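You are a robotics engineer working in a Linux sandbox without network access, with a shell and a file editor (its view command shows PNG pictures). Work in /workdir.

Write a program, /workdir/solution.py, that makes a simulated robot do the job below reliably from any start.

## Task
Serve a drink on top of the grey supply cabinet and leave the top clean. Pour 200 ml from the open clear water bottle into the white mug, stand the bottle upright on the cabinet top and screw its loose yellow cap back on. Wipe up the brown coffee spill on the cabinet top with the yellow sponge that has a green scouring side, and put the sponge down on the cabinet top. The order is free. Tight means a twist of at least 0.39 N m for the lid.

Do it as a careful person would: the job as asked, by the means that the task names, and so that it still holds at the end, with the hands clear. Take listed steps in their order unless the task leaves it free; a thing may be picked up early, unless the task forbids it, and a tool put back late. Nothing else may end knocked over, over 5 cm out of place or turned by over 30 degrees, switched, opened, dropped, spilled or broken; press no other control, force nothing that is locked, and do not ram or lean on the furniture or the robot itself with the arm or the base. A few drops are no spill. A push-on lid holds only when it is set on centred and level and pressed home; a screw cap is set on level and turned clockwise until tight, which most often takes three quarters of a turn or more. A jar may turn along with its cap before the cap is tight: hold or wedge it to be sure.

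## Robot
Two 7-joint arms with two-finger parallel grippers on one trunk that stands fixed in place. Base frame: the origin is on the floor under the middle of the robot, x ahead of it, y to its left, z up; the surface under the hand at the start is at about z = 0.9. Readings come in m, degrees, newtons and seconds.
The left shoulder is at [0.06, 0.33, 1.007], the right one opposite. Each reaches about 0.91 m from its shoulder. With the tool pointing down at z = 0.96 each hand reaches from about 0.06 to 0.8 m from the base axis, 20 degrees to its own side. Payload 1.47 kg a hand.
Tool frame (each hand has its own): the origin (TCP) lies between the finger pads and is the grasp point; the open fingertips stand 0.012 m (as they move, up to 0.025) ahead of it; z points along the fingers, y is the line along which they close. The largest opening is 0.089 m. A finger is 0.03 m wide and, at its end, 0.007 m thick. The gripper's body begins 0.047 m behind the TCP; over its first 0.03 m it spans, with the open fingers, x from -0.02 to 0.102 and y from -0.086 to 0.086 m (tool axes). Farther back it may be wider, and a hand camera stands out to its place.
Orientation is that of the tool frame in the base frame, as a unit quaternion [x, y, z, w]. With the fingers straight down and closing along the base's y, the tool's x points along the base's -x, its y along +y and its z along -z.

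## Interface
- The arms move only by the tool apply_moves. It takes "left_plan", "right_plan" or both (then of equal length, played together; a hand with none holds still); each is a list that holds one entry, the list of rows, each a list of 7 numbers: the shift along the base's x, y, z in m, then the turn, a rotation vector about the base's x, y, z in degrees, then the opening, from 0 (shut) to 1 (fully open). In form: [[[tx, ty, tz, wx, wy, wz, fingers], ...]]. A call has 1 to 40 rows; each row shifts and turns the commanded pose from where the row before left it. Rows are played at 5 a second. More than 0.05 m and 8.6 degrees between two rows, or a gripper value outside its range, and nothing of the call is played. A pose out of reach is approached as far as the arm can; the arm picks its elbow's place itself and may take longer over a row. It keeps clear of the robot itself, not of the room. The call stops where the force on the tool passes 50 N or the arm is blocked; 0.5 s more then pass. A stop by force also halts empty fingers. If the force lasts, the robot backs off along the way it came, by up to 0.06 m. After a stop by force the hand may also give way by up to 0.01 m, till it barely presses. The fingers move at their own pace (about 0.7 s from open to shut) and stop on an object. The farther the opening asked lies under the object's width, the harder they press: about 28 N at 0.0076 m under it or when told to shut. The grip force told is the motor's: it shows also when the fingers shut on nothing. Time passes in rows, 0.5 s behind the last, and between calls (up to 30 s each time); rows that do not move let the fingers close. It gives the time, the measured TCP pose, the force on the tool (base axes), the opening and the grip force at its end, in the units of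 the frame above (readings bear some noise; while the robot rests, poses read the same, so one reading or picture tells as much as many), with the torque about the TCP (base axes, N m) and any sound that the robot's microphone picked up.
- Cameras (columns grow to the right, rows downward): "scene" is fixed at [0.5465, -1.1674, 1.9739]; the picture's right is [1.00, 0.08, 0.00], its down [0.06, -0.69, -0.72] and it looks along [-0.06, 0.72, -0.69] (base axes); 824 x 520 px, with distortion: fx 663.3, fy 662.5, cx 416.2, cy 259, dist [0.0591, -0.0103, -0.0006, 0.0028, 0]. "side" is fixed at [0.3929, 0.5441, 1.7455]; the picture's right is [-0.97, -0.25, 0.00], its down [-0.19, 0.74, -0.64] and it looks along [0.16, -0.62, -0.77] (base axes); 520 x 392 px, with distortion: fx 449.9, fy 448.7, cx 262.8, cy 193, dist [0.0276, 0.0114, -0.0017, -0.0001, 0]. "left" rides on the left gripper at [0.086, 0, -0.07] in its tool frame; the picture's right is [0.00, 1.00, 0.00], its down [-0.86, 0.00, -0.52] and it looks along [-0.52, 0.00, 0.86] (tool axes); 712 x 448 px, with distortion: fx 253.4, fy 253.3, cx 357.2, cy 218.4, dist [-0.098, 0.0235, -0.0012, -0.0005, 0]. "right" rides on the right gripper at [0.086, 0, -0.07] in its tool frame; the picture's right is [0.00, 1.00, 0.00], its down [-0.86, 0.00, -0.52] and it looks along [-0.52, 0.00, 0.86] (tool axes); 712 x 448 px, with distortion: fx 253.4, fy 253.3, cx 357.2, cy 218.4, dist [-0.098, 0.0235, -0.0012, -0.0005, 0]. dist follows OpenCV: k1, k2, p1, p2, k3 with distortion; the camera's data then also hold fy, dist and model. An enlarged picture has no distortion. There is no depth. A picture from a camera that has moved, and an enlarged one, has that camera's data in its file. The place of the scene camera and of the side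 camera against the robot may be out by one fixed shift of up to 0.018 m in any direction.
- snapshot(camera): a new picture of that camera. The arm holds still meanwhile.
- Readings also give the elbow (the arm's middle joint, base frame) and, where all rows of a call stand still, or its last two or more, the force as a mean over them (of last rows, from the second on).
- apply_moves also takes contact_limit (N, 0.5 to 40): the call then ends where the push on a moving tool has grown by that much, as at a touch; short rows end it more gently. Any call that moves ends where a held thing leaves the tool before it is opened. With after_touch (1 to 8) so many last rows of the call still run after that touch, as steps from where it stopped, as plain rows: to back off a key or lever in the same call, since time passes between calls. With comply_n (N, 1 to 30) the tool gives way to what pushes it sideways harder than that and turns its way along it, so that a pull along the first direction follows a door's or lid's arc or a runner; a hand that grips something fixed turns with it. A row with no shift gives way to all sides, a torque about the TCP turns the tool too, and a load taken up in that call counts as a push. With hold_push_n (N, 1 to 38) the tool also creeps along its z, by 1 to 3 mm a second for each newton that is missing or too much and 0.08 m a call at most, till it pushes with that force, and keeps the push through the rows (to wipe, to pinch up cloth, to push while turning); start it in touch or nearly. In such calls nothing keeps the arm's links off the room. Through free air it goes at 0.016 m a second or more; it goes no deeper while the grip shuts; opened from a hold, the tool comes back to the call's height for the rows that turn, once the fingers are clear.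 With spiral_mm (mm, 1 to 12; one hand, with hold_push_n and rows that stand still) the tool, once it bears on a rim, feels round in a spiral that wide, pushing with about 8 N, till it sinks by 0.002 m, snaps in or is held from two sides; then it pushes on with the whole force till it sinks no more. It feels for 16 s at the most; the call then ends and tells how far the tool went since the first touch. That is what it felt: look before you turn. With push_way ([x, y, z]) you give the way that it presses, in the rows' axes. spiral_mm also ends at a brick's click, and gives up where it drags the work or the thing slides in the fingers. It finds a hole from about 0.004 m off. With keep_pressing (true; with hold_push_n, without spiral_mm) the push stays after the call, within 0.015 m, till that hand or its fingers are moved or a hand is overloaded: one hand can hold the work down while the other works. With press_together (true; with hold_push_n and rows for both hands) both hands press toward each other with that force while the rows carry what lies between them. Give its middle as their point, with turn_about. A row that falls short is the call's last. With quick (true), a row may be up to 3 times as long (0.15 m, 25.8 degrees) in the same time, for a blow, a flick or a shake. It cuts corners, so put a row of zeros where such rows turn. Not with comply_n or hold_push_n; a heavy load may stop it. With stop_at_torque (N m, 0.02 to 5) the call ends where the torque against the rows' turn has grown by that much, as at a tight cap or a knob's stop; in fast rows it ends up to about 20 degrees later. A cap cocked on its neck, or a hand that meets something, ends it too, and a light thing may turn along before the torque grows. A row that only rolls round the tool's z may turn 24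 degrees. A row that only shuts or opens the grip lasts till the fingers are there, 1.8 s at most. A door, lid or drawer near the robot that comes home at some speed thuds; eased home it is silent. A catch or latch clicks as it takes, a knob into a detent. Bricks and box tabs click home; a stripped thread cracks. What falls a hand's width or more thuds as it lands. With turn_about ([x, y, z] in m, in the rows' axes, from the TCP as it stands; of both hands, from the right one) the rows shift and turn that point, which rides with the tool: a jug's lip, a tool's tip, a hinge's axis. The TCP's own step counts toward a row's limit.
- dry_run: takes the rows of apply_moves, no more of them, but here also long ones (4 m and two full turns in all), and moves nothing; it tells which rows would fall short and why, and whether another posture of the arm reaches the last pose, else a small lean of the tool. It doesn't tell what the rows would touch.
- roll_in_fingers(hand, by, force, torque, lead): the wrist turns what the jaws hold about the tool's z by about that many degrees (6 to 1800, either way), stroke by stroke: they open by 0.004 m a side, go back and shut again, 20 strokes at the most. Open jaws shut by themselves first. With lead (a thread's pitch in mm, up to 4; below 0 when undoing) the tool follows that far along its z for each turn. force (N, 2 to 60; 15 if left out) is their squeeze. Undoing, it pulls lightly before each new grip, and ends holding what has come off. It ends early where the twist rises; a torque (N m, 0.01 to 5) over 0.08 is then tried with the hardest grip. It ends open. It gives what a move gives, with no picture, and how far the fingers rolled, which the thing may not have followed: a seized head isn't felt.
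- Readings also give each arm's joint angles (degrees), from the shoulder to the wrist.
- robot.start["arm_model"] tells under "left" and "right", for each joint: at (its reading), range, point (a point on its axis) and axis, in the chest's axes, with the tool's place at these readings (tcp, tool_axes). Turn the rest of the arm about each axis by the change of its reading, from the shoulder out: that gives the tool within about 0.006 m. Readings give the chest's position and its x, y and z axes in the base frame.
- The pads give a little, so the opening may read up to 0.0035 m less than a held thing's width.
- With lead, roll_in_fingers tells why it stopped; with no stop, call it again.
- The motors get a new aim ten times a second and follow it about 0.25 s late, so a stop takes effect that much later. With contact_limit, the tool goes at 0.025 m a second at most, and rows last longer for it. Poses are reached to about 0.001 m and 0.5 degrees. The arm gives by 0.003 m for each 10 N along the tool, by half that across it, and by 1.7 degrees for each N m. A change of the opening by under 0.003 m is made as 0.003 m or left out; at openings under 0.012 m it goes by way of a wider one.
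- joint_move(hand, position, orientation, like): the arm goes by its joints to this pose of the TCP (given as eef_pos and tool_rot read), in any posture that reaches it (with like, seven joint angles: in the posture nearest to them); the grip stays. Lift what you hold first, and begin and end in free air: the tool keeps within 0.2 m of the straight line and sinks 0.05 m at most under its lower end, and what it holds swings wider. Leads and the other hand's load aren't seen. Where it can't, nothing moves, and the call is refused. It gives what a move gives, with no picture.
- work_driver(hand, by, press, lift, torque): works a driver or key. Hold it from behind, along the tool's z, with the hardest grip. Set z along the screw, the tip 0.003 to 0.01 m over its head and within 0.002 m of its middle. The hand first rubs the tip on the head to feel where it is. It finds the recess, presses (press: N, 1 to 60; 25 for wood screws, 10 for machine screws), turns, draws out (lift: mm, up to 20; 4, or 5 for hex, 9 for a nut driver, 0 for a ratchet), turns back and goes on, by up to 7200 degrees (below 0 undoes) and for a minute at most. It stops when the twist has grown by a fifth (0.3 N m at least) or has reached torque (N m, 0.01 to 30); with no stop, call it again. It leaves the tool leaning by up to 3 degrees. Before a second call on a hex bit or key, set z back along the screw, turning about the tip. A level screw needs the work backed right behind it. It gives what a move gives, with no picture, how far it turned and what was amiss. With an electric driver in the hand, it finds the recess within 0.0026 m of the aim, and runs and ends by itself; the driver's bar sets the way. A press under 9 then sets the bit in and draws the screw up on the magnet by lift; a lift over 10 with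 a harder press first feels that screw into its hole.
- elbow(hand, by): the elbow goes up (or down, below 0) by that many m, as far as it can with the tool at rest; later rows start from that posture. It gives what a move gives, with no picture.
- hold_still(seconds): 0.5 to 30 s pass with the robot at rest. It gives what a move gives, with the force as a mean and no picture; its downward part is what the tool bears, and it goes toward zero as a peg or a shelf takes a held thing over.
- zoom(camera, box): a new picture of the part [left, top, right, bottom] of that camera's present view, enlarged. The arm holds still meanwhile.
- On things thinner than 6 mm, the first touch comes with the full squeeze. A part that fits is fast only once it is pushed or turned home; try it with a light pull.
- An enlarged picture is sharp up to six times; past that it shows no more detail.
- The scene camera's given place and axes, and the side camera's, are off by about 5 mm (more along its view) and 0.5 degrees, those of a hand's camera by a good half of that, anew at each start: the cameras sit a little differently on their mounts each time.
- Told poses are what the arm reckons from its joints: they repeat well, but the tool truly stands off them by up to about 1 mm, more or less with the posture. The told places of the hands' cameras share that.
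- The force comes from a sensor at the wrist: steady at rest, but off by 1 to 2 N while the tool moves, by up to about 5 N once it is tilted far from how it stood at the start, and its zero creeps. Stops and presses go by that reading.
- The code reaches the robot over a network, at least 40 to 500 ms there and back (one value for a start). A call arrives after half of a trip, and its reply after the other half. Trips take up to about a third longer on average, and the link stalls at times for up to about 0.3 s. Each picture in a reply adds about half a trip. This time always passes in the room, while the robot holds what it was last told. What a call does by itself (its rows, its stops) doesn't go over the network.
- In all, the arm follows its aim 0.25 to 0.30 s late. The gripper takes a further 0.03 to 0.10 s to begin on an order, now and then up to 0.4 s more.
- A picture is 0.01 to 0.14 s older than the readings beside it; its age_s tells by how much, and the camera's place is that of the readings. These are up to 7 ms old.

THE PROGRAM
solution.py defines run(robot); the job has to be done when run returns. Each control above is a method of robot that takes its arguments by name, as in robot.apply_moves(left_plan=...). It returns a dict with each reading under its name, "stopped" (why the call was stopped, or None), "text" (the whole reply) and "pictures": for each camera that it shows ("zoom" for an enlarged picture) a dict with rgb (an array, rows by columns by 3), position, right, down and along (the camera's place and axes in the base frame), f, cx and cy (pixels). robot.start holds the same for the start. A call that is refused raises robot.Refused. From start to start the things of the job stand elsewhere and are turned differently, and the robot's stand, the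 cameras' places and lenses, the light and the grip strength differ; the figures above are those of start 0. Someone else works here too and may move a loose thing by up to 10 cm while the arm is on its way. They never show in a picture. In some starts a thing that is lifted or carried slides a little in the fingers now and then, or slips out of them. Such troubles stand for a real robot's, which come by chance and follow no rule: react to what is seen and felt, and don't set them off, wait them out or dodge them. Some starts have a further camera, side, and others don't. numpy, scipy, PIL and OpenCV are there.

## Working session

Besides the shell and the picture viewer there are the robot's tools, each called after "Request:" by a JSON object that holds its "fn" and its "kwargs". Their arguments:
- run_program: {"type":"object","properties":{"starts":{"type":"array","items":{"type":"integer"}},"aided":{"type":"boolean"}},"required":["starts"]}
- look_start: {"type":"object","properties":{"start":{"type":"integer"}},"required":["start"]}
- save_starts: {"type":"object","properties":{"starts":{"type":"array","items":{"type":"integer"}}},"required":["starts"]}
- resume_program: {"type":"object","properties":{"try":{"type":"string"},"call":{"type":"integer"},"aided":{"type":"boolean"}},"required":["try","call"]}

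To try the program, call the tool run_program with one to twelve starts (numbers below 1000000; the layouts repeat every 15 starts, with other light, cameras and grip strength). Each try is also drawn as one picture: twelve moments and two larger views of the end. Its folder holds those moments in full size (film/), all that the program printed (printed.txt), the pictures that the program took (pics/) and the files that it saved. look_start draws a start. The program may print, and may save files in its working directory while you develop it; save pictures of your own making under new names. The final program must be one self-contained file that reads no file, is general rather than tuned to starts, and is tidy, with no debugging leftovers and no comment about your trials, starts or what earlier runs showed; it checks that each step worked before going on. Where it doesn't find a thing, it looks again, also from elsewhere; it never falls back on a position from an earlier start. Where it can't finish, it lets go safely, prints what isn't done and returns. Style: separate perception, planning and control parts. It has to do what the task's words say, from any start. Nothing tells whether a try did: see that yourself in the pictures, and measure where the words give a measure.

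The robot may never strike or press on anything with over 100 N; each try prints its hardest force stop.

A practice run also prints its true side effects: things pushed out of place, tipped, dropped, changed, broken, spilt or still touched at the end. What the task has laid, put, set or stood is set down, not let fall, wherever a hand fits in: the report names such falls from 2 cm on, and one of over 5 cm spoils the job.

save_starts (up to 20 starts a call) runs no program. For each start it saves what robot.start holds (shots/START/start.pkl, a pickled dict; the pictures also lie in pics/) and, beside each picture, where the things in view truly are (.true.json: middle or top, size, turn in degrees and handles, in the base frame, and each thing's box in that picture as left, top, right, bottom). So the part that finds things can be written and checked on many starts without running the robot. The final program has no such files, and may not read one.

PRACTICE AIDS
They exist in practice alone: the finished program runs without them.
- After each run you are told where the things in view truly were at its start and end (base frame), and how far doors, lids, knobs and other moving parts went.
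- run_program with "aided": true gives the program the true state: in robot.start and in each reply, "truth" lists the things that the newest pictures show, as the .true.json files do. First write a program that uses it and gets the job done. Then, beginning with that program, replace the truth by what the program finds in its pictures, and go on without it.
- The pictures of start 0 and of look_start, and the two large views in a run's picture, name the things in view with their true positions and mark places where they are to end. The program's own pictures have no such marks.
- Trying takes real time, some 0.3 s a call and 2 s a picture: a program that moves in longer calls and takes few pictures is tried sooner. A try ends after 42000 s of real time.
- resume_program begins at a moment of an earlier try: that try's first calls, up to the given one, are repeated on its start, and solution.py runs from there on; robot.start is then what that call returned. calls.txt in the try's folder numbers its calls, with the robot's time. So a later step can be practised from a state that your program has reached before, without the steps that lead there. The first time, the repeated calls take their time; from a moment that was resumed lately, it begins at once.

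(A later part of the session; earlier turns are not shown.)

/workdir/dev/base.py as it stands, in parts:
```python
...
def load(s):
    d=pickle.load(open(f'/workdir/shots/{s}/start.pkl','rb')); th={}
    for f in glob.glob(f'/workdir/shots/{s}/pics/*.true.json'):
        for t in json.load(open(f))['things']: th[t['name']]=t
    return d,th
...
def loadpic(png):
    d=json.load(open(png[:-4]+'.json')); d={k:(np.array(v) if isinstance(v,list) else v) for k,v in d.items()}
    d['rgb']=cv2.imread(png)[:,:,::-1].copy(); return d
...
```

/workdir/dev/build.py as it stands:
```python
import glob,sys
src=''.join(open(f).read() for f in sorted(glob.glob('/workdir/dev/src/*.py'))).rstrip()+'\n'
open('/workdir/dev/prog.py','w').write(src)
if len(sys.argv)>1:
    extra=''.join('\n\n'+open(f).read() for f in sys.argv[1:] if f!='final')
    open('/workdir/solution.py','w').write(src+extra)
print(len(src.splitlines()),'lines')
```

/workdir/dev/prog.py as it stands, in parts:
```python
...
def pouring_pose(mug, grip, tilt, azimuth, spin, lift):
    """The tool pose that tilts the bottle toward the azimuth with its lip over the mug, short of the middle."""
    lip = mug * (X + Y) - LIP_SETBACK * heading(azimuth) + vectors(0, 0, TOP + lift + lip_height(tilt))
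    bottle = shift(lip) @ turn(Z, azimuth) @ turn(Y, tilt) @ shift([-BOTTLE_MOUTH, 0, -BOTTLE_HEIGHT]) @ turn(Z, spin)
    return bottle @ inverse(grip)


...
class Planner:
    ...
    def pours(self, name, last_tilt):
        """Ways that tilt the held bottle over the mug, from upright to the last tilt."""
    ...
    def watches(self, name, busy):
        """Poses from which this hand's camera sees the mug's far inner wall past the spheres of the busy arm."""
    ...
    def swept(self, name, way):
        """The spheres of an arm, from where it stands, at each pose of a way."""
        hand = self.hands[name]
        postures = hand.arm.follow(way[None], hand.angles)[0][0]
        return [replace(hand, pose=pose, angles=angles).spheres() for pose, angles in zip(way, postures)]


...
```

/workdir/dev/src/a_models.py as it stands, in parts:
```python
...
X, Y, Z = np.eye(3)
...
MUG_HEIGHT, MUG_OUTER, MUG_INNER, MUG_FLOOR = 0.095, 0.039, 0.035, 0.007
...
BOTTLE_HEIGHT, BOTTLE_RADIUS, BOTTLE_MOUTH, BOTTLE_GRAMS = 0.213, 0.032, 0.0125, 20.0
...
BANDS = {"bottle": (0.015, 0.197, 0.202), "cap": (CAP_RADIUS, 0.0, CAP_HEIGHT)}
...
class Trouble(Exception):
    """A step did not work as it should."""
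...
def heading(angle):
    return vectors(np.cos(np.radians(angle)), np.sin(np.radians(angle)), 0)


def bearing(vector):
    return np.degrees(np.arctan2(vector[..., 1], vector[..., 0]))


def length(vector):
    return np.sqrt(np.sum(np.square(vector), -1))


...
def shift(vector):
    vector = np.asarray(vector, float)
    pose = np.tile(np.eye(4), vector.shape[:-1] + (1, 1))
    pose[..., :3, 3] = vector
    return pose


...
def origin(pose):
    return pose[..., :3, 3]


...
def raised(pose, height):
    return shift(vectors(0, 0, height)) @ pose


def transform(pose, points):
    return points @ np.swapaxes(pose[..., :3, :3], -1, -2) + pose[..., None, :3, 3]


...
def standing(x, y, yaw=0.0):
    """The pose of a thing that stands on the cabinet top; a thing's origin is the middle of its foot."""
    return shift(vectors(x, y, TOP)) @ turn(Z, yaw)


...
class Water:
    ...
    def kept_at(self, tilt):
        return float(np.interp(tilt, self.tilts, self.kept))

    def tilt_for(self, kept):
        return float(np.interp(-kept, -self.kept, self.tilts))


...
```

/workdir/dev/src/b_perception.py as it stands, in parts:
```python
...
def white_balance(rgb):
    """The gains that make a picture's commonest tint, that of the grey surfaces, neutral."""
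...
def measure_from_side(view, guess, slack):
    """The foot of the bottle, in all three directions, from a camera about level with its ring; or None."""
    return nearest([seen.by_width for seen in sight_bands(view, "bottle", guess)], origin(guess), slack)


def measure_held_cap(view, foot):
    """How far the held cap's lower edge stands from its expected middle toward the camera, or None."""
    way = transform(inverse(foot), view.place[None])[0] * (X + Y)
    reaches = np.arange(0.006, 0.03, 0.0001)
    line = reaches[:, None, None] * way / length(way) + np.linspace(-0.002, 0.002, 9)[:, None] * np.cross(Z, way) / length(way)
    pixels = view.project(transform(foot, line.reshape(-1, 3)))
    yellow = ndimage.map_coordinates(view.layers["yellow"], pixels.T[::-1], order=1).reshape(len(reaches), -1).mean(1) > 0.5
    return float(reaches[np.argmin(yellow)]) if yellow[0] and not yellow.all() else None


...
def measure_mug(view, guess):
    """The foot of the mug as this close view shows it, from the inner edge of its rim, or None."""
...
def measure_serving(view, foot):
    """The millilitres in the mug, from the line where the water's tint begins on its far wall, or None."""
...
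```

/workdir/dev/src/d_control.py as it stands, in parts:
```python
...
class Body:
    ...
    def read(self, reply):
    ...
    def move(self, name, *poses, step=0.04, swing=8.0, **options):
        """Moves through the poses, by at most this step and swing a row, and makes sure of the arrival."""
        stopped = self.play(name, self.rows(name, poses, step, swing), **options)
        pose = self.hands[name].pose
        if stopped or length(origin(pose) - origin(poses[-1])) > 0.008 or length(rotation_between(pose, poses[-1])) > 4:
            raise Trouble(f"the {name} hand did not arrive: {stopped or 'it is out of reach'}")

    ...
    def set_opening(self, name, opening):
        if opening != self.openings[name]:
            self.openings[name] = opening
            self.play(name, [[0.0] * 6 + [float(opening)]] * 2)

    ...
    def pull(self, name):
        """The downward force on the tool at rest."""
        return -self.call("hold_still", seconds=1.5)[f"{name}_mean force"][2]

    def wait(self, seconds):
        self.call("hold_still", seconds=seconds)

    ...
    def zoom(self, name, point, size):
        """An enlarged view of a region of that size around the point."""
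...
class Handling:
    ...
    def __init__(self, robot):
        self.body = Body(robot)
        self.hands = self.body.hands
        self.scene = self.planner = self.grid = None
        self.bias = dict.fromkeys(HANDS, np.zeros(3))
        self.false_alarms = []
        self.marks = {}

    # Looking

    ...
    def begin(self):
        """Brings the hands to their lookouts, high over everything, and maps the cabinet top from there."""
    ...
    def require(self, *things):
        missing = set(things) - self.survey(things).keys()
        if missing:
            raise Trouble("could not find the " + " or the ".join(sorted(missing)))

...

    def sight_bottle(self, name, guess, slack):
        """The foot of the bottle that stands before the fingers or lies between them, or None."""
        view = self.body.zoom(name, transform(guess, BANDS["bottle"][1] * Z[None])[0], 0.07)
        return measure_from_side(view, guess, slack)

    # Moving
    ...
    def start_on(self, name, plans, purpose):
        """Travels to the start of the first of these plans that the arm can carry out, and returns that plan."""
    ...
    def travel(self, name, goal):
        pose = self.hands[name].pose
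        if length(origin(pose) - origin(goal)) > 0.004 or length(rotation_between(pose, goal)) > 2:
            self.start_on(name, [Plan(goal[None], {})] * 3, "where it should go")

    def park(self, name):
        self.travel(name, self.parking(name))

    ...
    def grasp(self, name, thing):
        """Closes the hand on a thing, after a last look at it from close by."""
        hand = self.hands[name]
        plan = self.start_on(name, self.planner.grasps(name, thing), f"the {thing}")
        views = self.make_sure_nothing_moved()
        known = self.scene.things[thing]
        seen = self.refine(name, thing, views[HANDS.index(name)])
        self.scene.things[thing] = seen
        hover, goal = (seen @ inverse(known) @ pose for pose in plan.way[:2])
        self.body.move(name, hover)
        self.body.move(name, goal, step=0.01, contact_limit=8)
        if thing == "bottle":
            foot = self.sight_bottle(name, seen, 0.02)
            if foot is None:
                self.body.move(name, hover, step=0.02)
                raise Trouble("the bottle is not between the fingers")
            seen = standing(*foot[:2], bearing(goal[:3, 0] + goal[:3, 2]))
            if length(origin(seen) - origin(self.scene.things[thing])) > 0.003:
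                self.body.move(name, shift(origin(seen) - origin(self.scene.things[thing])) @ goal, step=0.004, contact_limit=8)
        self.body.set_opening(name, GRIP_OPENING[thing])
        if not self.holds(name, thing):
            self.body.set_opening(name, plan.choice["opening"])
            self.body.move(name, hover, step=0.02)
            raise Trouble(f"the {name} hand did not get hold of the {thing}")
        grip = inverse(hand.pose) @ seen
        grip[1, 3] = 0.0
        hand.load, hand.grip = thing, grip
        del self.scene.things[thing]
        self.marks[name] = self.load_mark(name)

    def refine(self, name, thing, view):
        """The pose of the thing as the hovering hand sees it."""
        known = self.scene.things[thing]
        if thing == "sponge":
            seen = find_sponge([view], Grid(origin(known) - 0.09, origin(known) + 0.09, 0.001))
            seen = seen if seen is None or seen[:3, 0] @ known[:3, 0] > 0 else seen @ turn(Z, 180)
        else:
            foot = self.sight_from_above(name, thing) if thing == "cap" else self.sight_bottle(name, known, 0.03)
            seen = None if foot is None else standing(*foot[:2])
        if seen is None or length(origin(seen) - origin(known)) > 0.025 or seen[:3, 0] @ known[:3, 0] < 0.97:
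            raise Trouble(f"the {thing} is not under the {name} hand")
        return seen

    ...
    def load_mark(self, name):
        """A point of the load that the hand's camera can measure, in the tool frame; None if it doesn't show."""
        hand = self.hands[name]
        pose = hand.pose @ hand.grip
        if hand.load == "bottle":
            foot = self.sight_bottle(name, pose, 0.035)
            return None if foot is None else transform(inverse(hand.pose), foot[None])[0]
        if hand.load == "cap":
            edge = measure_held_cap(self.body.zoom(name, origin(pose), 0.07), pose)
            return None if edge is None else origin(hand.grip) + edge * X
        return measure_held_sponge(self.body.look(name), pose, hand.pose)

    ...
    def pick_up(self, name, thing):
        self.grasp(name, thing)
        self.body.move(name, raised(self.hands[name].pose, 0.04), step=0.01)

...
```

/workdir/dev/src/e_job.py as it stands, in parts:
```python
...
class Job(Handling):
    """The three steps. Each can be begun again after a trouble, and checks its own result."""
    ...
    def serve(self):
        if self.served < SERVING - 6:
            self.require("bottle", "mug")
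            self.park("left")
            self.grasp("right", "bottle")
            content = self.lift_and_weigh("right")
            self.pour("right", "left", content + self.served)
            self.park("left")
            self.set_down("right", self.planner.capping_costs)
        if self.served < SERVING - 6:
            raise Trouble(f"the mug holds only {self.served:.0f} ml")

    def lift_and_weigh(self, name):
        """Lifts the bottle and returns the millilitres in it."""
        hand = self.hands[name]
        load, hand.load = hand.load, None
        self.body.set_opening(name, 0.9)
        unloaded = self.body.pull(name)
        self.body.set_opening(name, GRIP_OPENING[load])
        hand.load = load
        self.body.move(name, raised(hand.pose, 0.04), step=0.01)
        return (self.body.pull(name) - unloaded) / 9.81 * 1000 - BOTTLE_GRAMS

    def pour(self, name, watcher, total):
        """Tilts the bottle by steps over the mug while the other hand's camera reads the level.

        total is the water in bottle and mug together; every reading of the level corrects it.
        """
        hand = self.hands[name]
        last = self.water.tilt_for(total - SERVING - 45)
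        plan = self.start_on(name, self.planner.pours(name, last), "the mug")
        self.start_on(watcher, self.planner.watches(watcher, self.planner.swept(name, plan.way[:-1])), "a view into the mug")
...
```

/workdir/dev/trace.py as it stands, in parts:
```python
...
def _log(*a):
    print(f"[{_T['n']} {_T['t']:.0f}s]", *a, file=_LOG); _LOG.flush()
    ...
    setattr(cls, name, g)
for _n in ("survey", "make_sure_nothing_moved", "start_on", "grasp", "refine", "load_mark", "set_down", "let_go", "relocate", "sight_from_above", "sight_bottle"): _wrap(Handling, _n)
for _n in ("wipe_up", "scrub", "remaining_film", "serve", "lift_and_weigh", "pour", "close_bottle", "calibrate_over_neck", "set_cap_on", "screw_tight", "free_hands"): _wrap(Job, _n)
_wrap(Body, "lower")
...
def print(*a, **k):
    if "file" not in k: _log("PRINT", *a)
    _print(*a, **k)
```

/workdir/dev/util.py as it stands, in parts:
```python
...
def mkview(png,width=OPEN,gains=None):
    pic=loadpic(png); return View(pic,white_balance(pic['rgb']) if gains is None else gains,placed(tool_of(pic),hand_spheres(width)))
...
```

```bash
cd /workdir && ls runs/015_start1 runs/015_start1/pics | head -130; cat runs/015_start1/trace.txt | grep -v '^\[[0-9]* [0-9]*s\]      ' | head -230
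```

```text
runs/015_start1:
calls.txt
film
film.png
pics
printed.txt
solution.py
trace.txt

runs/015_start1/pics:
000_left.json
000_left.png
000_right.json
000_right.png
000_scene.json
000_scene.png
000_side.json
000_side.png
003_left.json
003_left.png
004_right.json
004_right.png
005_left.json
005_left.png
006_right.json
006_right.png
012_left.json
012_left.png
013_right.json
013_right.png
018_left.json
018_left.png
025_left.json
025_left.png
026_right.json
026_right.png
041_left.json
041_left.png
042_right.json
042_right.png
053_zoom.json
053_zoom.png
059_left.json
059_left.png
060_right.json
060_right.png
066_left.json
066_left.png
067_right.json
067_right.png
068_zoom.json
068_zoom.png
072_zoom.json
072_zoom.png
075_zoom.json
075_zoom.png
093_left.json
093_left.png
094_right.json
094_right.png
097_zoom.json
097_zoom.png
098_zoom.json
098_zoom.png
103_zoom.json
103_zoom.png
104_zoom.json
104_zoom.png
108_zoom.json
108_zoom.png
109_zoom.json
109_zoom.png
113_zoom.json
113_zoom.png
114_zoom.json
114_zoom.png
118_zoom.json
118_zoom.png
119_zoom.json
119_zoom.png
121_zoom.json
121_zoom.png
132_left.json
132_left.png
133_right.json
133_right.png
146_left.json
146_left.png
147_right.json
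147_right.png
153_zoom.json
153_zoom.png
158_zoom.json
158_zoom.png
164_left.json
164_left.png
165_right.json
165_right.png
166_zoom.json
166_zoom.png
170_zoom.json
170_zoom.png
179_left.json
179_left.png
180_right.json
180_right.png
181_zoom.json
181_zoom.png
185_zoom.json
185_zoom.png
187_zoom.json
187_zoom.png
188_zoom.json
188_zoom.png
189_zoom.json
189_zoom.png
[4 2s] > survey {mug:_, bottle:_, cap:_, sponge:_, sprayer:_} _
[4 2s] < survey {mug:[0.5005 0.0909 0.9   ], bottle:[ 0.5388 -0.0885  0.9   ], cap:[ 0.4316 -0.1175  0.9   ], sponge:[0.4012 0.113  0.9   ], sprayer:[0.6168 0.1128 0.9   ]}
[4 2s] > wipe_up
[4 2s] > survey _
[6 2s] < survey {mug:[0.5005 0.0908 0.9   ], bottle:[ 0.5386 -0.0886  0.9   ], cap:[ 0.4316 -0.1176  0.9   ], sponge:[0.4015 0.1131 0.9   ], sprayer:[0.6191 0.113  0.9   ]}
[6 2s] > start_on right _ where it should go
[8 5s] < start_on [ 0.3  -0.34  1.28]{}
[8 5s] > grasp left sponge
[8 5s] > start_on left _ the sponge
[10 8s] < start_on [0.3982 0.1328 0.933 ]{opening:1.0000}
[10 8s] > make_sure_nothing_moved
[12 8s] < make_sure_nothing_moved _
[12 8s] > refine left sponge _
[12 8s] < refine [0.3988 0.1093 0.9   ]
[15 16s] > load_mark left
[16 16s] < load_mark [0.0663 0.0001 0.0218]
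[17 17s] > scrub left <1237>
[17 17s] > start_on left _ the spill
[21 23s] < start_on [0.3852 0.0282 0.9362]{}
[21 23s] > make_sure_nothing_moved
[23 23s] < make_sure_nothing_moved _
[24 24s] > lower left [0.3852 0.0282 0.9362] 0.0120 3
[25 26s] < lower 0.0031
[29 47s] > set_down left _
[29 47s] > start_on left _ a place for the sponge
[33 51s] < start_on [0.3665 0.1039 0.9362]{}
[33 51s] > make_sure_nothing_moved
[35 51s] < make_sure_nothing_moved _
[36 52s] > lower left [0.3665 0.1039 0.9362] 0.0120 3.5000
[37 55s] < lower 0.0025
[37 55s] > let_go left
[39 58s] > remaining_film
[39 58s] > start_on left _ where it should go
[43 66s] < start_on [0.4219 0.0225 1.23  ]{}
[44 66s] < remaining_film []
[44 66s] > serve
[44 66s] > survey _
[44 66s] > start_on left _ where it should go
[46 67s] < start_on [0.35 0.18 1.28]{}
[46 67s] > start_on right _ where it should go
[48 70s] < start_on [ 0.35 -0.18  1.28]{}
[50 70s] < survey {mug:[0.5005 0.0907 0.9   ], bottle:[ 0.5391 -0.0887  0.9   ], cap:[ 0.4315 -0.1181  0.9   ], sponge:[0.3847 0.117  0.9   ], sprayer:[0.6038 0.1103 0.9   ]}
[50 70s] > start_on left _ where it should go
[52 73s] < start_on [0.3  0.34 1.28]{}
[52 73s] > grasp right bottle
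[52 73s] > start_on right _ the bottle
[54 77s] < start_on [ 0.5391 -0.0887  1.014 ]{opening:1.0000}
[54 77s] > make_sure_nothing_moved
[56 77s] < make_sure_nothing_moved _
[56 77s] > refine right bottle _
[56 77s] > sight_bottle right [ 0.5391 -0.0887  0.9   ] 0.0300
[57 77s] < sight_bottle [ 0.5308 -0.1037  0.9001]
[57 77s] < refine [ 0.5308 -0.1037  0.9   ]
[59 84s] > sight_bottle right [ 0.5308 -0.1037  0.9   ] 0.0200
[60 84s] < sight_bottle [ 0.5321 -0.1004  0.9014]
[62 87s] > load_mark right
[62 87s] > sight_bottle right [ 0.5325 -0.1005  0.9   ] 0.0350
[63 87s] < sight_bottle [ 0.5363 -0.0911  0.9016]
[63 87s] < load_mark [-0.1125 -0.0004  0.0107]
[63 87s] > lift_and_weigh right
[68 95s] < lift_and_weigh 391.8247
[68 95s] > pour right left 391.8247
[68 95s] > start_on right _ the mug
[72 102s] < start_on [0.4933 0.0494 1.1491]{azimuth:_, spin:_, lift:0.0000}
[72 102s] > start_on left _ a view into the mug
[76 112s] < start_on [0.5005 0.2135 1.1796]{}
[76 112s] > make_sure_nothing_moved
[78 112s] < make_sure_nothing_moved _
[80 116s] > load_mark right
[80 116s] > sight_bottle right [ 0.4632 -0.119   0.9689] 0.0350
[81 116s] < sight_bottle [ 0.4633 -0.1133  0.9589]
[81 116s] < load_mark [-0.1133 -0.0008  0.012 ]
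[85 131s] > load_mark right
[85 131s] > sight_bottle right [ 0.4608 -0.1327  0.9991] 0.0350
[86 131s] < sight_bottle [ 0.461  -0.1294  0.9892]
[86 131s] < load_mark [-0.113  -0.0008  0.0121]
[86 131s] PRINT tilt 81.6 aim 90 level 53.878314009064994 total 356 slip 0.0003
[89 140s] > load_mark right
[89 140s] > sight_bottle right [ 0.4608 -0.135   1.0109] 0.0350
[90 140s] < sight_bottle [ 0.4607 -0.1329  1.0006]
[90 140s] < load_mark [-0.1137 -0.0008  0.0122]
[90 140s] PRINT tilt 85.6 aim 144 level 124.11254477088187 total 336 slip 0.0005
[93 148s] > load_mark right
[93 148s] > sight_bottle right [ 0.4612 -0.1337  1.017 ] 0.0350
[94 148s] < sight_bottle [ 0.4611 -0.1322  1.0065]
[94 148s] < load_mark [-0.1139 -0.0008  0.0124]
[94 148s] PRINT tilt 87.8 aim 173 level 184.72564803108 total 347 slip 0.0007
[97 154s] > load_mark right
[97 154s] > sight_bottle right [ 0.4603 -0.1343  1.0189] 0.0350
[98 154s] < sight_bottle [ 0.4599 -0.1322  1.0086]
[98 154s] < load_mark [-0.1132 -0.0011  0.0122]
[98 154s] PRINT tilt 88.2 aim 195 level 200.11945203367 total 353 slip 0.0003
[101 161s] > start_on left _ where it should go
[105 166s] < start_on [0.3  0.34 1.28]{}
[105 166s] > set_down right _
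[105 166s] > start_on right _ a place for the bottle
[109 171s] < start_on [0.4082 0.016  1.0149]{}
[109 171s] > make_sure_nothing_moved
[111 171s] < make_sure_nothing_moved _
[112 172s] > lower right [0.4082 0.016  1.0149] 0.0120 3.5000
[113 175s] < lower -0.0007
[113 175s] > let_go right
[115 178s] > close_bottle
[115 178s] > survey _
[115 178s] > start_on left _ where it should go
[119 189s] < start_on [0.35 0.18 1.28]{}
[119 189s] > start_on right _ where it should go
[121 193s] < start_on [ 0.35 -0.18  1.28]{}
[123 193s] < survey {mug:[0.5004 0.0903 0.9   ], bottle:[0.4111 0.0316 0.9   ], cap:[ 0.4316 -0.1176  0.9   ], sponge:[0.3846 0.1167 0.9   ], sprayer:[0.6178 0.1123 0.9   ]}
[123 193s] > start_on right _ where it should go
[125 196s] < start_on [ 0.3  -0.34  1.28]{}
[125 196s] > calibrate_over_neck left
[125 196s] > start_on left _ where it should go
[127 197s] < start_on [0.4111 0.0316 1.1855]{}
[127 197s] > sight_from_above left bottle
[128 197s] < sight_from_above [0.409  0.0291 0.9   ]
[128 197s] > start_on left _ where it should go
[130 200s] < start_on [0.4111 0.0316 1.1855]{}
[130 200s] > start_on left _ where it should go
[132 203s] < start_on [0.4111 0.0316 1.1855]{}
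[132 203s] > sight_from_above left bottle
[133 203s] < sight_from_above [0.4116 0.0264 0.9   ]
[133 203s] > grasp left cap
[133 203s] > start_on left _ the cap
[137 208s] < start_on [ 0.4316 -0.1176  0.9275]{opening:0.6000}
[137 208s] > make_sure_nothing_moved
[139 208s] < make_sure_nothing_moved _
[139 208s] > refine left cap _
[139 208s] > sight_from_above left cap
[140 208s] < sight_from_above [ 0.4309 -0.1198  0.9   ]
[140 208s] < refine [ 0.4309 -0.1198  0.9   ]
[143 214s] > load_mark left
[144 214s] < load_mark [0.0163 0.     0.0283]
[145 216s] > start_on left _ where it should go
[149 222s] < start_on [0.4103 0.0277 1.1855]{}
[149 222s] > grasp right bottle
[149 222s] > start_on right _ the bottle
[151 226s] < start_on [0.4103 0.0277 1.014 ]{opening:1.0000}
[151 226s] > make_sure_nothing_moved
[153 226s] < make_sure_nothing_moved _
[153 226s] > refine right bottle _
[153 226s] > sight_bottle right [0.4103 0.0277 0.9   ] 0.0300
[154 226s] < sight_bottle [0.4093 0.021  0.9001]
[154 226s] < refine [0.4093 0.021  0.9   ]
[156 232s] > sight_bottle right [0.4093 0.021  0.9   ] 0.0200
[157 232s] < sight_bottle [0.4088 0.0214 0.9008]
[158 234s] > load_mark right
[158 234s] > sight_bottle right [0.4104 0.0213 0.9   ] 0.0350
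[159 234s] < sight_bottle [0.4103 0.0307 0.9006]
[159 234s] < load_mark [-0.1141 -0.0009  0.0105]
[159 234s] > set_cap_on left right
[159 234s] > load_mark left
[160 234s] < load_mark [0.0162 0.     0.0283]
[163 236s] > lower left [0.4109 0.0286 1.1405] 0.0120 4
[164 238s] < lower -0.0058
[164 238s] PRINT cap touch -0.0057925068140916025 offset [-0. -0. -0.] bias [ 0.0008  0.0017 -0.    ]
[164 238s] > screw_tight left right
[165 265s] PRINT the twist at the wrist rose to the torque asked for 219.0
[167 268s] > start_on left _ where it should go
[171 272s] < start_on [0.3  0.34 1.28]{}
[171 272s] > let_go right
[173 276s] > start_on right _ where it should go
[175 280s] < start_on [ 0.3  -0.34  1.28]{}
[175 280s] PRINT The job is done.
```

```bash
cd /workdir && mkdir -p data/015 && cp -r runs/015_start1/pics data/015/ && cp runs/015_start1/trace.txt runs/015_start1/calls.txt data/015/ && cat dev/util.py dev/mont.py && cd data/015/pics && python /workdir/dev/mont.py /workdir/view/a.png 3 480 068_zoom.png 072_zoom.png 075_zoom.png 181_zoom.png 185_zoom.png 187_zoom.png; cat 072_zoom.json
```

```text
import sys; sys.path.insert(0,'/workdir/dev')
import numpy as np, cv2, glob, time, pickle
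from prog import *
from base import load, loadpic
from mont import mont
np.set_printoptions(precision=4,suppress=True,linewidth=200)
def tool_of(pic):
    r,d,a=(np.array(pic[k]) for k in('right','down','along')); s,c=np.sin(np.radians(31.1)),np.cos(np.radians(31.1))
    T=np.eye(4); T[:3,1]=r; T[:3,0]=-c*d-s*a; T[:3,2]=-s*d+c*a; T[:3,3]=np.array(pic['position'])-T[:3,:3]@CAMERA_PLACE; return T
def mkview(png,width=OPEN,gains=None):
    pic=loadpic(png); return View(pic,white_balance(pic['rgb']) if gains is None else gains,placed(tool_of(pic),hand_spheres(width)))
def true_things(th):
    o={}
    if 'mug' in th: m=th['mug']; o['mug']=standing(*(np.array(m['centre'])-0.019*heading(m['yaw']))[:2],m['yaw'])
    for a,b in(('bottle','water bottle'),('cap','lid'),('sprayer','spray bottle')):
        if b in th: o[a]=standing(*th[b]['centre'][:2],th[b]['yaw'] if a=='sprayer' else 0)
    if 'sponge' in th:
        c=np.array(th['sponge']['corners']); e=max((c[1]-c[0],c[2]-c[1]),key=lambda e:length(e[:2])); o['sponge']=standing(*th['sponge']['centre'][:2],bearing(e))
    return o
import sys,cv2,numpy as np
def mont(ims,cols,out,w=None):
    if w: ims=[cv2.resize(i,(w,int(i.shape[0]*w/i.shape[1])),interpolation=cv2.INTER_AREA if w<i.shape[1] else cv2.INTER_CUBIC) for i in ims]
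    H=max(i.shape[0] for i in ims);W=max(i.shape[1] for i in ims)
    rows=(len(ims)+cols-1)//cols
    M=np.zeros((rows*H,cols*W,3),np.uint8)
    for k,i in enumerate(ims):
        M[k//cols*H:k//cols*H+i.shape[0],k%cols*W:k%cols*W+i.shape[1]]=i
    cv2.imwrite(out,M)
if __name__=='__main__':
    out,cols,w=sys.argv[1],int(sys.argv[2]),int(sys.argv[3])
    ims=[]
    for f in sys.argv[4:]:
        i=cv2.imread(f)
        if w: i=cv2.resize(i,(w,int(i.shape[0]*w/i.shape[1])),interpolation=cv2.INTER_AREA if w<i.shape[1] else cv2.INTER_CUBIC)
        cv2.putText(i,f[-34:],(3,12),0,0.4,(0,255,255),1); ims.append(i)
    mont(ims,cols,out)
{"position": [0.5011, -0.1654, 1.1], "right": [0.9038, -0.4279, -0.0005], "down": [-0.2226, -0.4691, -0.8547], "along": [0.3655, 0.7725, -0.5192], "f": 502.6, "cx": 411.5, "cy": 473.4, "age_s": 0.037}
```

View /workdir/view/a.png

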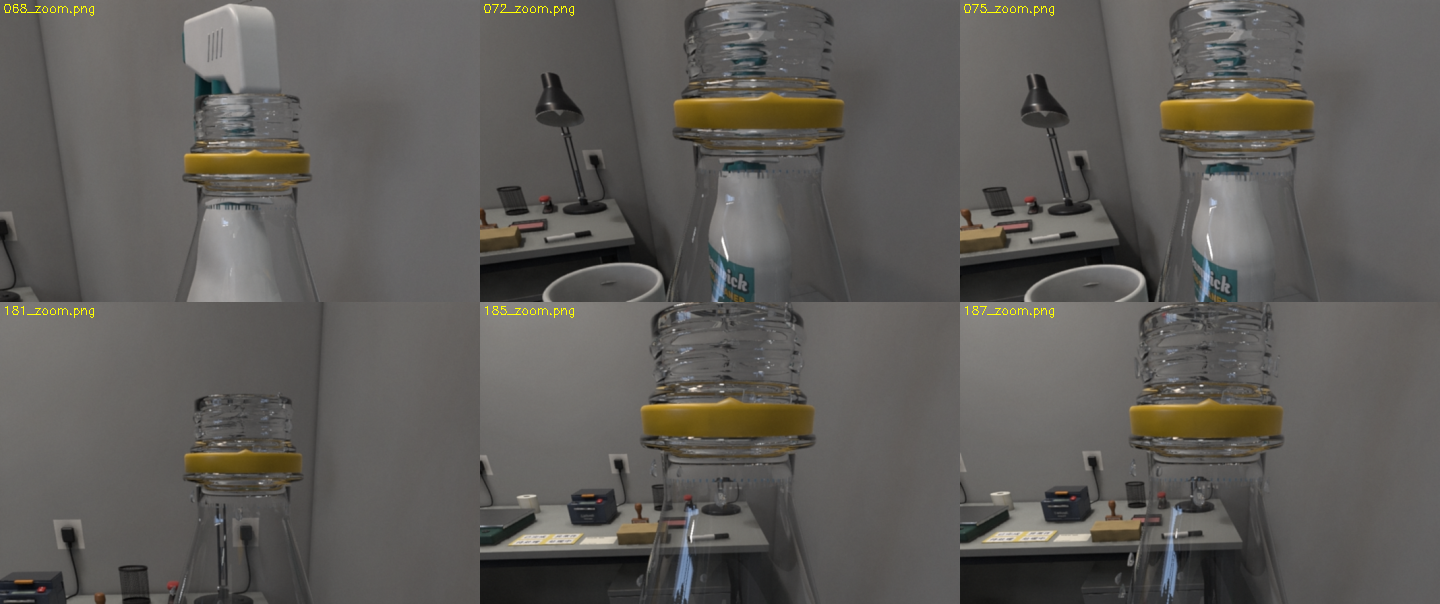

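```bash
cd /workdir && cat > dev/t4.py <<'E'
from util import *
import json
th={t['name']:t for t in json.load(open('shots/1/pics/000_scene.true.json'))['things']} if 0 else None
import glob
f=glob.glob('/workdir/shots/1/pics/*scene*.true.json')[0]
j=json.load(open(f)); j=j if isinstance(j,list) else j.get('things',j)
for t in j:
    if t['name'] in('water bottle','lid'): print(t)
g=white_balance(loadpic('/workdir/data/015/pics/000_right.png')['rgb'])
for n in (68,72,75,181,185,187):
    v=mkview(f'/workdir/data/015/pics/{n:03d}_zoom.png',gains=g)
    print(n,v.place,v.focal)
    for rays,sol,nb in v.yellow_blobs:
        m=bearing(rays.mean(0)); s=(bearing(rays)-m+180)%360-180
        sp=np.radians(np.ptp(s))/2; rises=rays[:,2]/length(rays[:,:2])
        if sp>0.05: print('   bearing',m+(s.min()+s.max())/2,'spread',np.degrees(sp),'dist r15',.015/np.sin(sp),rises.min(),rises.max())
E
cd dev && python t4.py; tail -20 ../runs/015_start1/printed.txt
```

```text
{'name': 'water bottle', 'centre': [0.537, -0.092, 1.006], 'size': [0.064, 0.064, 0.213], 'yaw': 162.0, 'tilt': 0, 'foot_top_z': [0.9, 1.113], 'box': [436, 195, 465, 280]}
{'name': 'lid', 'centre': [0.43, -0.12, 0.906], 'size': [0.032, 0.032, 0.013], 'yaw': 90.0, 'tilt': 0, 'foot_top_z': [0.9, 0.913], 'box': [398, 267, 411, 279]}
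68 [ 0.4667 -0.2409  1.1012] [803.5 803.5]
   bearing 64.95007620039516 spread 5.68333262487657 dist r15 0.15146881841334167 -0.026443012724657163 0.009688701804978751
72 [ 0.5011 -0.1654  1.1   ] [502.6 502.6]
   bearing 64.5332179872169 spread 12.01734915554394 dist r15 0.07204338824085285 -0.034446415381216636 0.053960734228978485
   bearing 64.22950467367494 spread 10.392881909418676 dist r15 0.08314996423030674 -0.08115464429996053 -0.05117211456948479
75 [ 0.5034 -0.1634  1.1002] [502.9 502.9]
   bearing 65.53084740583226 spread 10.886899654473794 dist r15 0.07941932027255791 -0.03694215549458507 0.05317370489205855
   bearing 64.90170108494222 spread 9.145059713050912 dist r15 0.09437846601201932 -0.0840008382376349 -0.05563664263475162
181 [ 0.3956 -0.1405  1.0992] [802. 802.]
   bearing 85.14602252647524 spread 5.310213940394647 dist r15 0.16207789791099947 -0.01240394802751353 0.022879272915455225
185 [ 0.404  -0.0491  1.1003] [504.3 504.3]
   bearing 86.13464839702242 spread 12.25555627511713 dist r15 0.07066390771549404 -0.04631471761369735 0.051917532380901424
   bearing 92.886980403974 spread 5.06676464145022 dist r15 0.1698436642047709 -0.09013576757508007 -0.05917773597596135
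   bearing 80.87551849254764 spread 5.160810248604463 dist r15 0.16675674516572675 -0.09060999341154358 -0.0635513098374464
   bearing 101.16949710432311 spread 3.2096285847449337 dist r15 0.2679083675116492 -0.31493895760391694 -0.25566984449931324
187 [ 0.404  -0.0482  1.1008] [502.6 502.6]
   bearing 85.4600357311163 spread 10.924836721295065 dist r15 0.07914686551500758 -0.05479601923592291 0.04271163235046293
   bearing 100.36658557612354 spread 4.031887833440322 dist r15 0.21333589753671503 -0.31700789766810483 -0.2565805716527197
tilt 81.6 aim 90 level 53.878314009064994 total 356 slip 0.0003
tilt 85.6 aim 144 level 124.11254477088187 total 336 slip 0.0005
tilt 87.8 aim 173 level 184.72564803108 total 347 slip 0.0007
tilt 88.2 aim 195 level 200.11945203367 total 353 slip 0.0003
cap touch -0.0057925068140916025 offset [-0. -0. -0.] bias [ 0.0008  0.0017 -0.    ]
the twist at the wrist rose to the torque asked for 219.0
The job is done.
```

```bash
cd /workdir
python - <<'E'
import re
p='/workdir/dev/src/b_perception.py'; s=open(p).read()
s=s.replace('''def measure_held_cap(view, foot):''','''def reconcile(known, seen, eye):
    """Moves a known foot toward the one seen from the side, by as much as the camera's own error cannot explain."""
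    along = heading(bearing(seen - eye))
    for way, error in ((along, 0.009), (np.cross(Z, along), 0.002)):
        offset = (seen - known) @ way
        known = known + way * (offset - np.clip(offset, -error, error))
    return known


def measure_held_cap(view, foot):''')
open(p,'w').write(s)
p='/workdir/dev/src/d_control.py'; s=open(p).read()
s=s.replace('''    def sight_bottle(self, name, guess, slack):
        """The foot of the bottle that stands before the fingers or lies between them, or None."""
        view = self.body.zoom(name, transform(guess, BANDS["bottle"][1] * Z[None])[0], 0.07)
        return measure_from_side(view, guess, slack)
''','''    def zoom_on_ring(self, name, bottle):
        return self.body.zoom(name, transform(bottle, BANDS["bottle"][1] * Z[None])[0], 0.07)

    def sight_from_side(self, name, slack=0.03):
        """The foot of the bottle that stands before the open fingers or between them, or None."""
        known = self.scene.things["bottle"]
        view = self.zoom_on_ring(name, known)
        foot = measure_from_side(view, known, slack)
        return None if foot is None else reconcile(origin(known), foot, view.place)
''')
s=s.replace('''            foot = self.sight_bottle(name, seen, 0.02)
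            if foot is None:
                self.body.move(name, hover, step=0.02)
                raise Trouble("the bottle is not between the fingers")
            seen = standing(*foot[:2], bearing(goal[:3, 0] + goal[:3, 2]))
            if length(origin(seen) - origin(self.scene.things[thing])) > 0.003:
                self.body.move(name, shift(origin(seen) - origin(self.scene.things[thing])) @ goal, step=0.004, contact_limit=8)
''','''            foot = self.sight_from_side(name, 0.022)
            if foot is None or length(foot - origin(seen)) > 0.006:
                self.body.move(name, hover, step=0.02)
                raise Trouble("the bottle is not between the fingers")
            seen = standing(*foot[:2], bearing(goal[:3, 0] + goal[:3, 2]))
            self.tare = self.body.pull(name)
''')
s=s.replace('''self.sight_bottle(name, known, 0.03)''','''self.sight_from_side(name)''')
s=s.replace('''            foot = self.sight_bottle(name, pose, 0.035)
''','''            foot = measure_from_side(self.zoom_on_ring(name, pose), pose, 0.04)
''')
s=s.replace('''        self.marks = {}
''','''        self.marks = {}
        self.tare = 0.0
''')
open(p,'w').write(s)
p='/workdir/dev/src/e_job.py'; s=open(p).read()
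a=s.index('    def lift_and_weigh'); b=s.index('    def pour(')
s=s[:a]+s[b:]
s=s.replace('''            self.grasp("right", "bottle")
            content = self.lift_and_weigh("right")
''','''            self.pick_up("right", "bottle")
            content = (self.body.pull("right") - self.tare) / 9.81 * 1000 - BOTTLE_GRAMS
''')
open(p,'w').write(s)
p='/workdir/dev/trace.py'; s=open(p).read()
s=s.replace('"sight_bottle"','"sight_from_side"').replace('"lift_and_weigh", ','')
open(p,'w').write(s)
E
cat > dev/exp_cal.py <<'E'
def run(robot):
    job = Job(robot); job.begin(); b = job.body
    job.require("bottle", "mug"); job.park("left"); job.grasp("right", "bottle")
    hand = job.hands["right"]; place = hand.pose.copy()
    def weigh(n):
        seq = []
        for i in range(n):
            b.move("right", raised(place, 0.012), step=0.006); seq.append(b.pull("right"))
            b.move("right", raised(place, 0.0005), step=0.004)
            load, hand.load = hand.load, None
            b.set_opening("right", 0.8); 
            b.move("right", raised(place, 0.003), step=0.003); b.move("right", place, step=0.003); seq.append(b.pull("right"))
            b.set_opening("right", 0.0); hand.load = load
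        seq = np.array(seq); d = (seq[2::2] + seq[:-2:2]) / 2 - seq[1:-1:2]
        print("WEIGH", (d.mean() / 9.81e-3).round(1), "+-", (d.std() / 9.81e-3 / len(d) ** .5).round(1), "mark", job.load_mark("right"))
        _log(seq.round(2))
        b.move("right", raised(place, 0.04), step=0.01)
        return d.mean() / 9.81e-3
    w = weigh(24)
    mug = origin(job.scene.things["mug"])
    def level():
        view = b.zoom("left", mug + MUG_HEIGHT * Z, 0.12); foot = measure_mug(view, standing(*mug[:2]))
        v = None if foot is None else measure_serving(view, foot)
        return None if v is None else round(v, 1)
    for aim in (90, 150, 200, 250):
        tilt = job.water.tilt_for(w - 25 - aim)
        plan = job.start_on("right", job.planner.pours("right", 95), "the mug")
        job.start_on("left", job.planner.watches("left", job.planner.swept("right", plan.way[:-1])), "view")
        pose = lambda a, c, s: pouring_pose(mug, hand.grip, np.linspace(a, c, int(abs(c - a) / s) + 2)[1:], **plan.choice)
        b.move("right", *pose(0, tilt - 14, 4)); b.move("right", *pose(tilt - 14, tilt - 8, 1)); b.move("right", *pose(tilt - 8, tilt, 0.3))
        ls = [level()]
        for s in (2, 2, 4, 8, 16):
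            b.wait(s); ls.append(level())
        b.move("right", *pose(tilt, 0, 4)); b.wait(2)
        print("TILT", round(tilt, 1), "model kept", round(job.water.kept_at(tilt)), "levels", ls, "after", level())
        job.park("left"); job.travel("right", raised(place, 0.04))
        weigh(24)
E
python dev/build.py dev/trace.py dev/exp_cal.py
```

```text
1543 lines
```

Request:
{"fn": "run_program", "kwargs": {"starts": [1]}}

```text
start 1: the program crashed; ended at 736 s after 482 calls; force stops 0; side effects: water bottle broken; water bottle is still touched; sponge was laid on the spill, not wiped over it; picture: runs/016_start1/film.png
truly, at the start (base frame, m): water bottle middle [0.537, -0.092, 1.006], turned 162.0 degrees; mug middle [0.501, 0.105, 0.947], turned 88.0 degrees; supply cabinet top top [0.523, -0.18, 0.9], turned -90.0 degrees; sponge middle [0.4, 0.11, 0.916]; spray bottle trigger middle [0.62, 0.147, 1.125], turned to -0.0 degrees (shut 0.0, open 20.0); spray bottle middle [0.62, 0.11, 1.035], turned -90.0 degrees; lid middle [0.43, -0.12, 0.906], turned 90.0 degrees
truly, at the end (base frame, m): water bottle middle [0.556, -0.046, 1.007], turned 165.0 degrees; mug middle [0.501, 0.105, 0.947], turned 88.0 degrees; supply cabinet top top [0.523, -0.18, 0.9], turned -90.0 degrees; sponge middle [0.4, 0.11, 0.916]; lid middle [0.43, -0.12, 0.906], turned 90.0 degrees; spray bottle middle [0.62, 0.11, 1.035], turned -90.0 degrees; spray bottle trigger middle [0.62, 0.147, 1.125], turned to -0.0 degrees (shut 0.0, open 20.0); dust cloth middle [0.519, -0.349, 0.903], its own corners [[0.674, -0.508, 0.903], [0.677, -0.205, 0.903], [0.373, -0.197, 0.904], [0.371, -0.499, 0.904]], 100% lying open
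truly, parts that move: spray bottle trigger turns from 0 (shut) to 20 (open) degrees: -0 at the start, -0 to -0 on the way, -0 at the end
WEIGH 417.8 +- 1.5 mark [-0.1126 -0.0006  0.0212]
TILT 81.6 model kept 303 levels [306.0, 44.3, 43.3, 58.7, 66.4, 75.0] after 70.2
WEIGH 348.0 +- 1.4 mark [-0.1124 -0.0006  0.0301]
TILT 84.2 model kept 243 levels [68.3, 70.2, 70.2, 70.2, 70.2, 69.3] after 68.3
Traceback (most recent call last):
  File "solution.py", line 1629, in run
    weigh(24)
    ~~~~~^^^^
  File "solution.py", line 1600, in weigh
    b.move("right", raised(place, 0.012), step=0.006); seq.append(b.pull("right"))
    ~~~~~~^^^^^^^^^^^^^^^^^^^^^^^^^^^^^^^^^^^^^^^^^^^
  File "solution.py", line 1035, in move
    stopped = self.play(name, self.rows(name, poses, step, swing), **options)
  File "solution.py", line 1028, in play
    raise Trouble(f"the {lost} slipped out of the {name} hand")
<run_path>.Trouble: the bottle slipped out of the right hand
```

```bash
cd /workdir && mkdir -p data/016 && cp -r runs/016_start1/pics runs/016_start1/trace.txt runs/016_start1/calls.txt data/016/; grep -n ' r \[' runs/016_start1/trace.txt | awk '{for(i=1;i<=NF;i++) if($i ~ /^w0/) printf "%s%s ", $1, $i} END{print ""}' | fold -w 220 | head -40; grep -v '  [rl] \[' runs/016_start1/trace.txt | tail -40
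```

```text
2:[2w0.0887 12:[10w0.0887 20:[14w0.0887 21:[15w0.0887 24:[18w0.0555 27:[20w0.0555 28:[22w0.0555 29:[23w0.0713 30:[24w0.0713 31:[25w0.0713 32:[27w0.0542 33:[28w0.0542 34:[30w0.0542 35:[31w0.0713 36:[32w0.0713 37:[33w0.071
3 38:[35w0.0539 39:[36w0.0539 40:[38w0.0539 41:[39w0.0707 42:[40w0.0707 43:[41w0.0707 44:[43w0.0536 45:[44w0.0536 46:[46w0.0536 47:[47w0.0713 48:[48w0.0713 49:[49w0.0713 50:[51w0.0527 51:[52w0.0527 52:[54w0.0527 53:[55w0
.0707 54:[56w0.0707 55:[57w0.0707 56:[59w0.0527 57:[60w0.0527 58:[62w0.0527 59:[63w0.0707 60:[64w0.0707 61:[65w0.0707 62:[67w0.0527 63:[68w0.0527 64:[70w0.0527 65:[71w0.0713 66:[72w0.0713 67:[73w0.0713 68:[75w0.0527 69:[
76w0.0527 70:[78w0.0527 71:[79w0.0713 72:[80w0.0713 73:[81w0.0713 74:[83w0.0527 75:[84w0.0524 76:[86w0.0524 77:[87w0.0713 78:[88w0.0713 79:[89w0.0713 80:[91w0.0524 81:[92w0.0524 82:[94w0.0524 83:[95w0.0713 84:[96w0.0713 
85:[97w0.0713 86:[99w0.0524 87:[100w0.0524 88:[102w0.0524 89:[103w0.0713 90:[104w0.0713 91:[105w0.0713 92:[107w0.0524 93:[108w0.0524 94:[110w0.0524 95:[111w0.0713 96:[112w0.0713 97:[113w0.0713 98:[115w0.0524 99:[116w0.05
24 100:[118w0.0524 101:[119w0.0707 102:[120w0.0707 103:[121w0.0707 104:[123w0.0524 105:[124w0.0524 106:[126w0.0524 107:[127w0.0707 108:[128w0.0707 109:[129w0.0707 110:[131w0.0521 111:[132w0.0521 112:[134w0.0521 113:[135w
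0.0716 114:[136w0.0716 115:[137w0.0716 116:[139w0.0521 117:[140w0.0515 118:[142w0.0515 119:[143w0.0716 120:[144w0.0716 121:[145w0.0716 122:[147w0.0515 123:[148w0.0515 124:[150w0.0515 125:[151w0.0713 126:[152w0.0713 127:[
153w0.0713 128:[155w0.0521 129:[156w0.0521 130:[158w0.0521 131:[159w0.0707 132:[160w0.0707 133:[161w0.0707 134:[163w0.0515 135:[164w0.0515 136:[166w0.0515 137:[167w0.0713 138:[168w0.0713 139:[169w0.0713 140:[171w0.0515 1
41:[172w0.0515 142:[174w0.0515 143:[175w0.0713 144:[176w0.0713 145:[177w0.0713 146:[179w0.0515 147:[180w0.0515 148:[182w0.0515 149:[183w0.0713 150:[184w0.0713 151:[185w0.0713 152:[187w0.0515 153:[188w0.0515 154:[190w0.05
15 155:[191w0.0713 156:[192w0.0713 157:[193w0.0713 158:[195w0.0515 159:[196w0.0515 160:[198w0.0515 161:[199w0.0713 162:[200w0.0713 163:[201w0.0713 164:[203w0.0515 165:[204w0.0515 166:[206w0.0515 167:[207w0.0713 168:[208w
0.0713 169:[209w0.0713 170:[211w0.0515 176:[213w0.0515 178:[215w0.0515 179:[216w0.0515 180:[217w0.0515 187:[222w0.0515 188:[223w0.0515 189:[224w0.0515 190:[236w0.0515 198:[244w0.0515 199:[245w0.0515 200:[246w0.0515 202:[
247w0.0515 203:[249w0.0515 204:[250w0.0713 205:[251w0.0713 206:[252w0.0713 207:[254w0.0515 208:[255w0.0515 209:[257w0.0515 210:[258w0.0713 211:[259w0.0713 212:[260w0.0713 213:[262w0.0515 214:[263w0.0515 215:[265w0.0515 2
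16:[266w0.0713 217:[267w0.0713 218:[268w0.0713 219:[270w0.0515 220:[271w0.0515 221:[273w0.0515 222:[274w0.0713 223:[275w0.0713 224:[276w0.0713 225:[278w0.0515 226:[279w0.0515 227:[281w0.0515 228:[282w0.0713 229:[283w0.07
13 230:[284w0.0713 231:[286w0.0515 232:[287w0.0515 233:[289w0.0515 234:[290w0.0713 235:[291w0.0713 236:[292w0.0713 237:[294w0.0515 238:[295w0.0515 239:[297w0.0515 240:[298w0.0713 241:[299w0.0713 242:[300w0.0713 243:[302w
0.0515 244:[303w0.0515 245:[305w0.0515 246:[306w0.0716 247:[307w0.0716 248:[308w0.0716 249:[310w0.0515 250:[311w0.0515 251:[313w0.0515 252:[314w0.0713 253:[315w0.0713 254:[316w0.0713 255:[318w0.0515 256:[319w0.0515 257:[
321w0.0515 258:[322w0.0713 259:[323w0.0713 260:[324w0.0713 261:[326w0.0515 262:[327w0.0515 263:[329w0.0515 264:[330w0.0713 265:[331w0.0713 266:[332w0.0713 267:[334w0.0515 268:[335w0.0515 269:[337w0.0515 270:[338w0.0713 2
71:[339w0.0713 272:[340w0.0713 273:[342w0.0515 274:[343w0.0515 275:[345w0.0515 276:[346w0.0713 277:[347w0.0713 278:[348w0.0713 279:[350w0.0515 280:[351w0.0515 281:[353w0.0515 282:[354w0.0713 283:[355w0.0713 284:[356w0.07
13 285:[358w0.0515 286:[359w0.0515 287:[361w0.0515 288:[362w0.0713 289:[363w0.0713 290:[364w0.0713 291:[366w0.0515 292:[367w0.0515 293:[369w0.0515 294:[370w0.0713 295:[371w0.0713 296:[372w0.0713 297:[374w0.0515 298:[375w
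0.0515 299:[377w0.0515 300:[378w0.0713 301:[379w0.0713 302:[380w0.0713 303:[382w0.0515 304:[383w0.0515 305:[385w0.0515 306:[386w0.0713 307:[387w0.0713 308:[388w0.0713 309:[390w0.0515 310:[391w0.0515 311:[393w0.0515 312:[
394w0.0713 313:[395w0.0713 314:[396w0.0713 315:[398w0.0515 316:[399w0.0515 317:[401w0.0515 318:[402w0.0713 319:[403w0.0713 320:[404w0.0713 321:[406w0.0515 322:[407w0.0515 323:[409w0.0515 324:[410w0.0713 325:[411w0.0713 3
26:[412w0.0713 327:[414w0.0515 328:[415w0.0515 329:[417w0.0515 330:[418w0.0713 331:[419w0.0713 332:[420w0.0713 333:[422w0.0515 334:[423w0.0515 335:[425w0.0515 336:[426w0.0713 337:[427w0.0713 338:[428w0.0713 339:[430w0.05
15 340:[431w0.0515 341:[433w0.0515 342:[434w0.0713 343:[435w0.0713 344:[436w0.0713 345:[438w0.0515 351:[440w0.0515 353:[442w0.0515 354:[443w0.0515 355:[444w0.0515 362:[449w0.0515 363:[450w0.0515 364:[451w0.0515 365:[463w
0.0515 373:[471w0.0515 374:[472w0.0515 375:[473w0.0515 377:[474w0.0515 378:[476w0.0515 379:[477w0.0713 380:[478w0.0713 381:[479w0.0713 382:[481w0.0000 383:[482w0.0000 
[8 5s] > start_on right _ the bottle
[10 10s] < start_on [ 0.5389 -0.0888  1.014 ]{opening:1.0000}
[10 10s] > make_sure_nothing_moved
[12 10s] < make_sure_nothing_moved _
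[12 10s] > refine right bottle _
[12 10s] > sight_from_side right
[13 10s] < sight_from_side [ 0.5356 -0.096   0.9   ]
[13 10s] < refine [ 0.5356 -0.096   0.9   ]
[15 16s] > sight_from_side right 0.0220
[16 16s] < sight_from_side [ 0.5356 -0.096   0.9   ]
[18 20s] > load_mark right
[19 20s] < load_mark [-0.1127 -0.0006  0.004 ]
[211 289s] > load_mark right
[212 289s] < load_mark [-0.1126 -0.0006  0.0212]
[212 289s] PRINT WEIGH 417.8 +- 1.5 mark [-0.1126 -0.0006  0.0212]
[212 289s] [4.47 0.17 4.11 0.15 4.16 0.09 4.1  0.01 4.09 0.1  4.35 0.2  4.25 0.29 4.23 0.28 4.43 0.36 4.56 0.48 4.6  0.59 4.64 0.52 4.61 0.58 4.66 0.59 4.6  0.54 4.58 0.47 4.69 0.52 4.7  0.55 4.83 0.67 4.73
 0.64 4.8  0.8  4.91 0.62 4.67 0.43 4.75 0.46]
[213 290s] > start_on right _ the mug
[217 296s] < start_on [0.4933 0.0481 1.1493]{azimuth:_, spin:_, lift:0.0000}
[217 296s] > start_on left _ view
[221 304s] < start_on [0.5423 0.2464 1.2256]{}
[238 360s] PRINT TILT 81.6 model kept 303 levels [306.0, 44.3, 43.3, 58.7, 66.4, 75.0] after 70.2
[238 360s] > start_on left _ where it should go
[242 369s] < start_on [0.3  0.34 1.28]{}
[242 369s] > start_on right _ where it should go
[246 374s] < start_on [ 0.5349 -0.0967  1.0542]{}
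[438 640s] > load_mark right
[439 640s] < load_mark [-0.1124 -0.0006  0.0301]
[439 640s] PRINT WEIGH 348.0 +- 1.4 mark [-0.1124 -0.0006  0.0301]
[439 640s] [3.67 0.38 4.   0.39 3.96 0.41 3.8  0.41 3.82 0.44 3.76 0.43 3.84 0.4  3.89 0.42 3.84 0.51 3.94 0.59 3.88 0.51 3.91 0.57 3.94 0.47 3.89 0.53 3.76 0.46 3.95 0.47 3.81 0.31 3.77 0.48 4.03 0.61 3.89
 0.61 4.19 0.64 4.01 0.6  4.24 0.87 4.15 0.75]
[440 642s] > start_on right _ the mug
[444 648s] < start_on [0.4933 0.0481 1.1493]{azimuth:_, spin:_, lift:0.0000}
[444 648s] > start_on left _ view
[448 657s] < start_on [0.5423 0.2464 1.2256]{}
[465 712s] PRINT TILT 84.2 model kept 243 levels [68.3, 70.2, 70.2, 70.2, 70.2, 69.3] after 68.3
[465 712s] > start_on left _ where it should go
[469 718s] < start_on [0.3  0.34 1.28]{}
[469 718s] > start_on right _ where it should go
[473 724s] < start_on [ 0.5349 -0.0967  1.0542]{}
```

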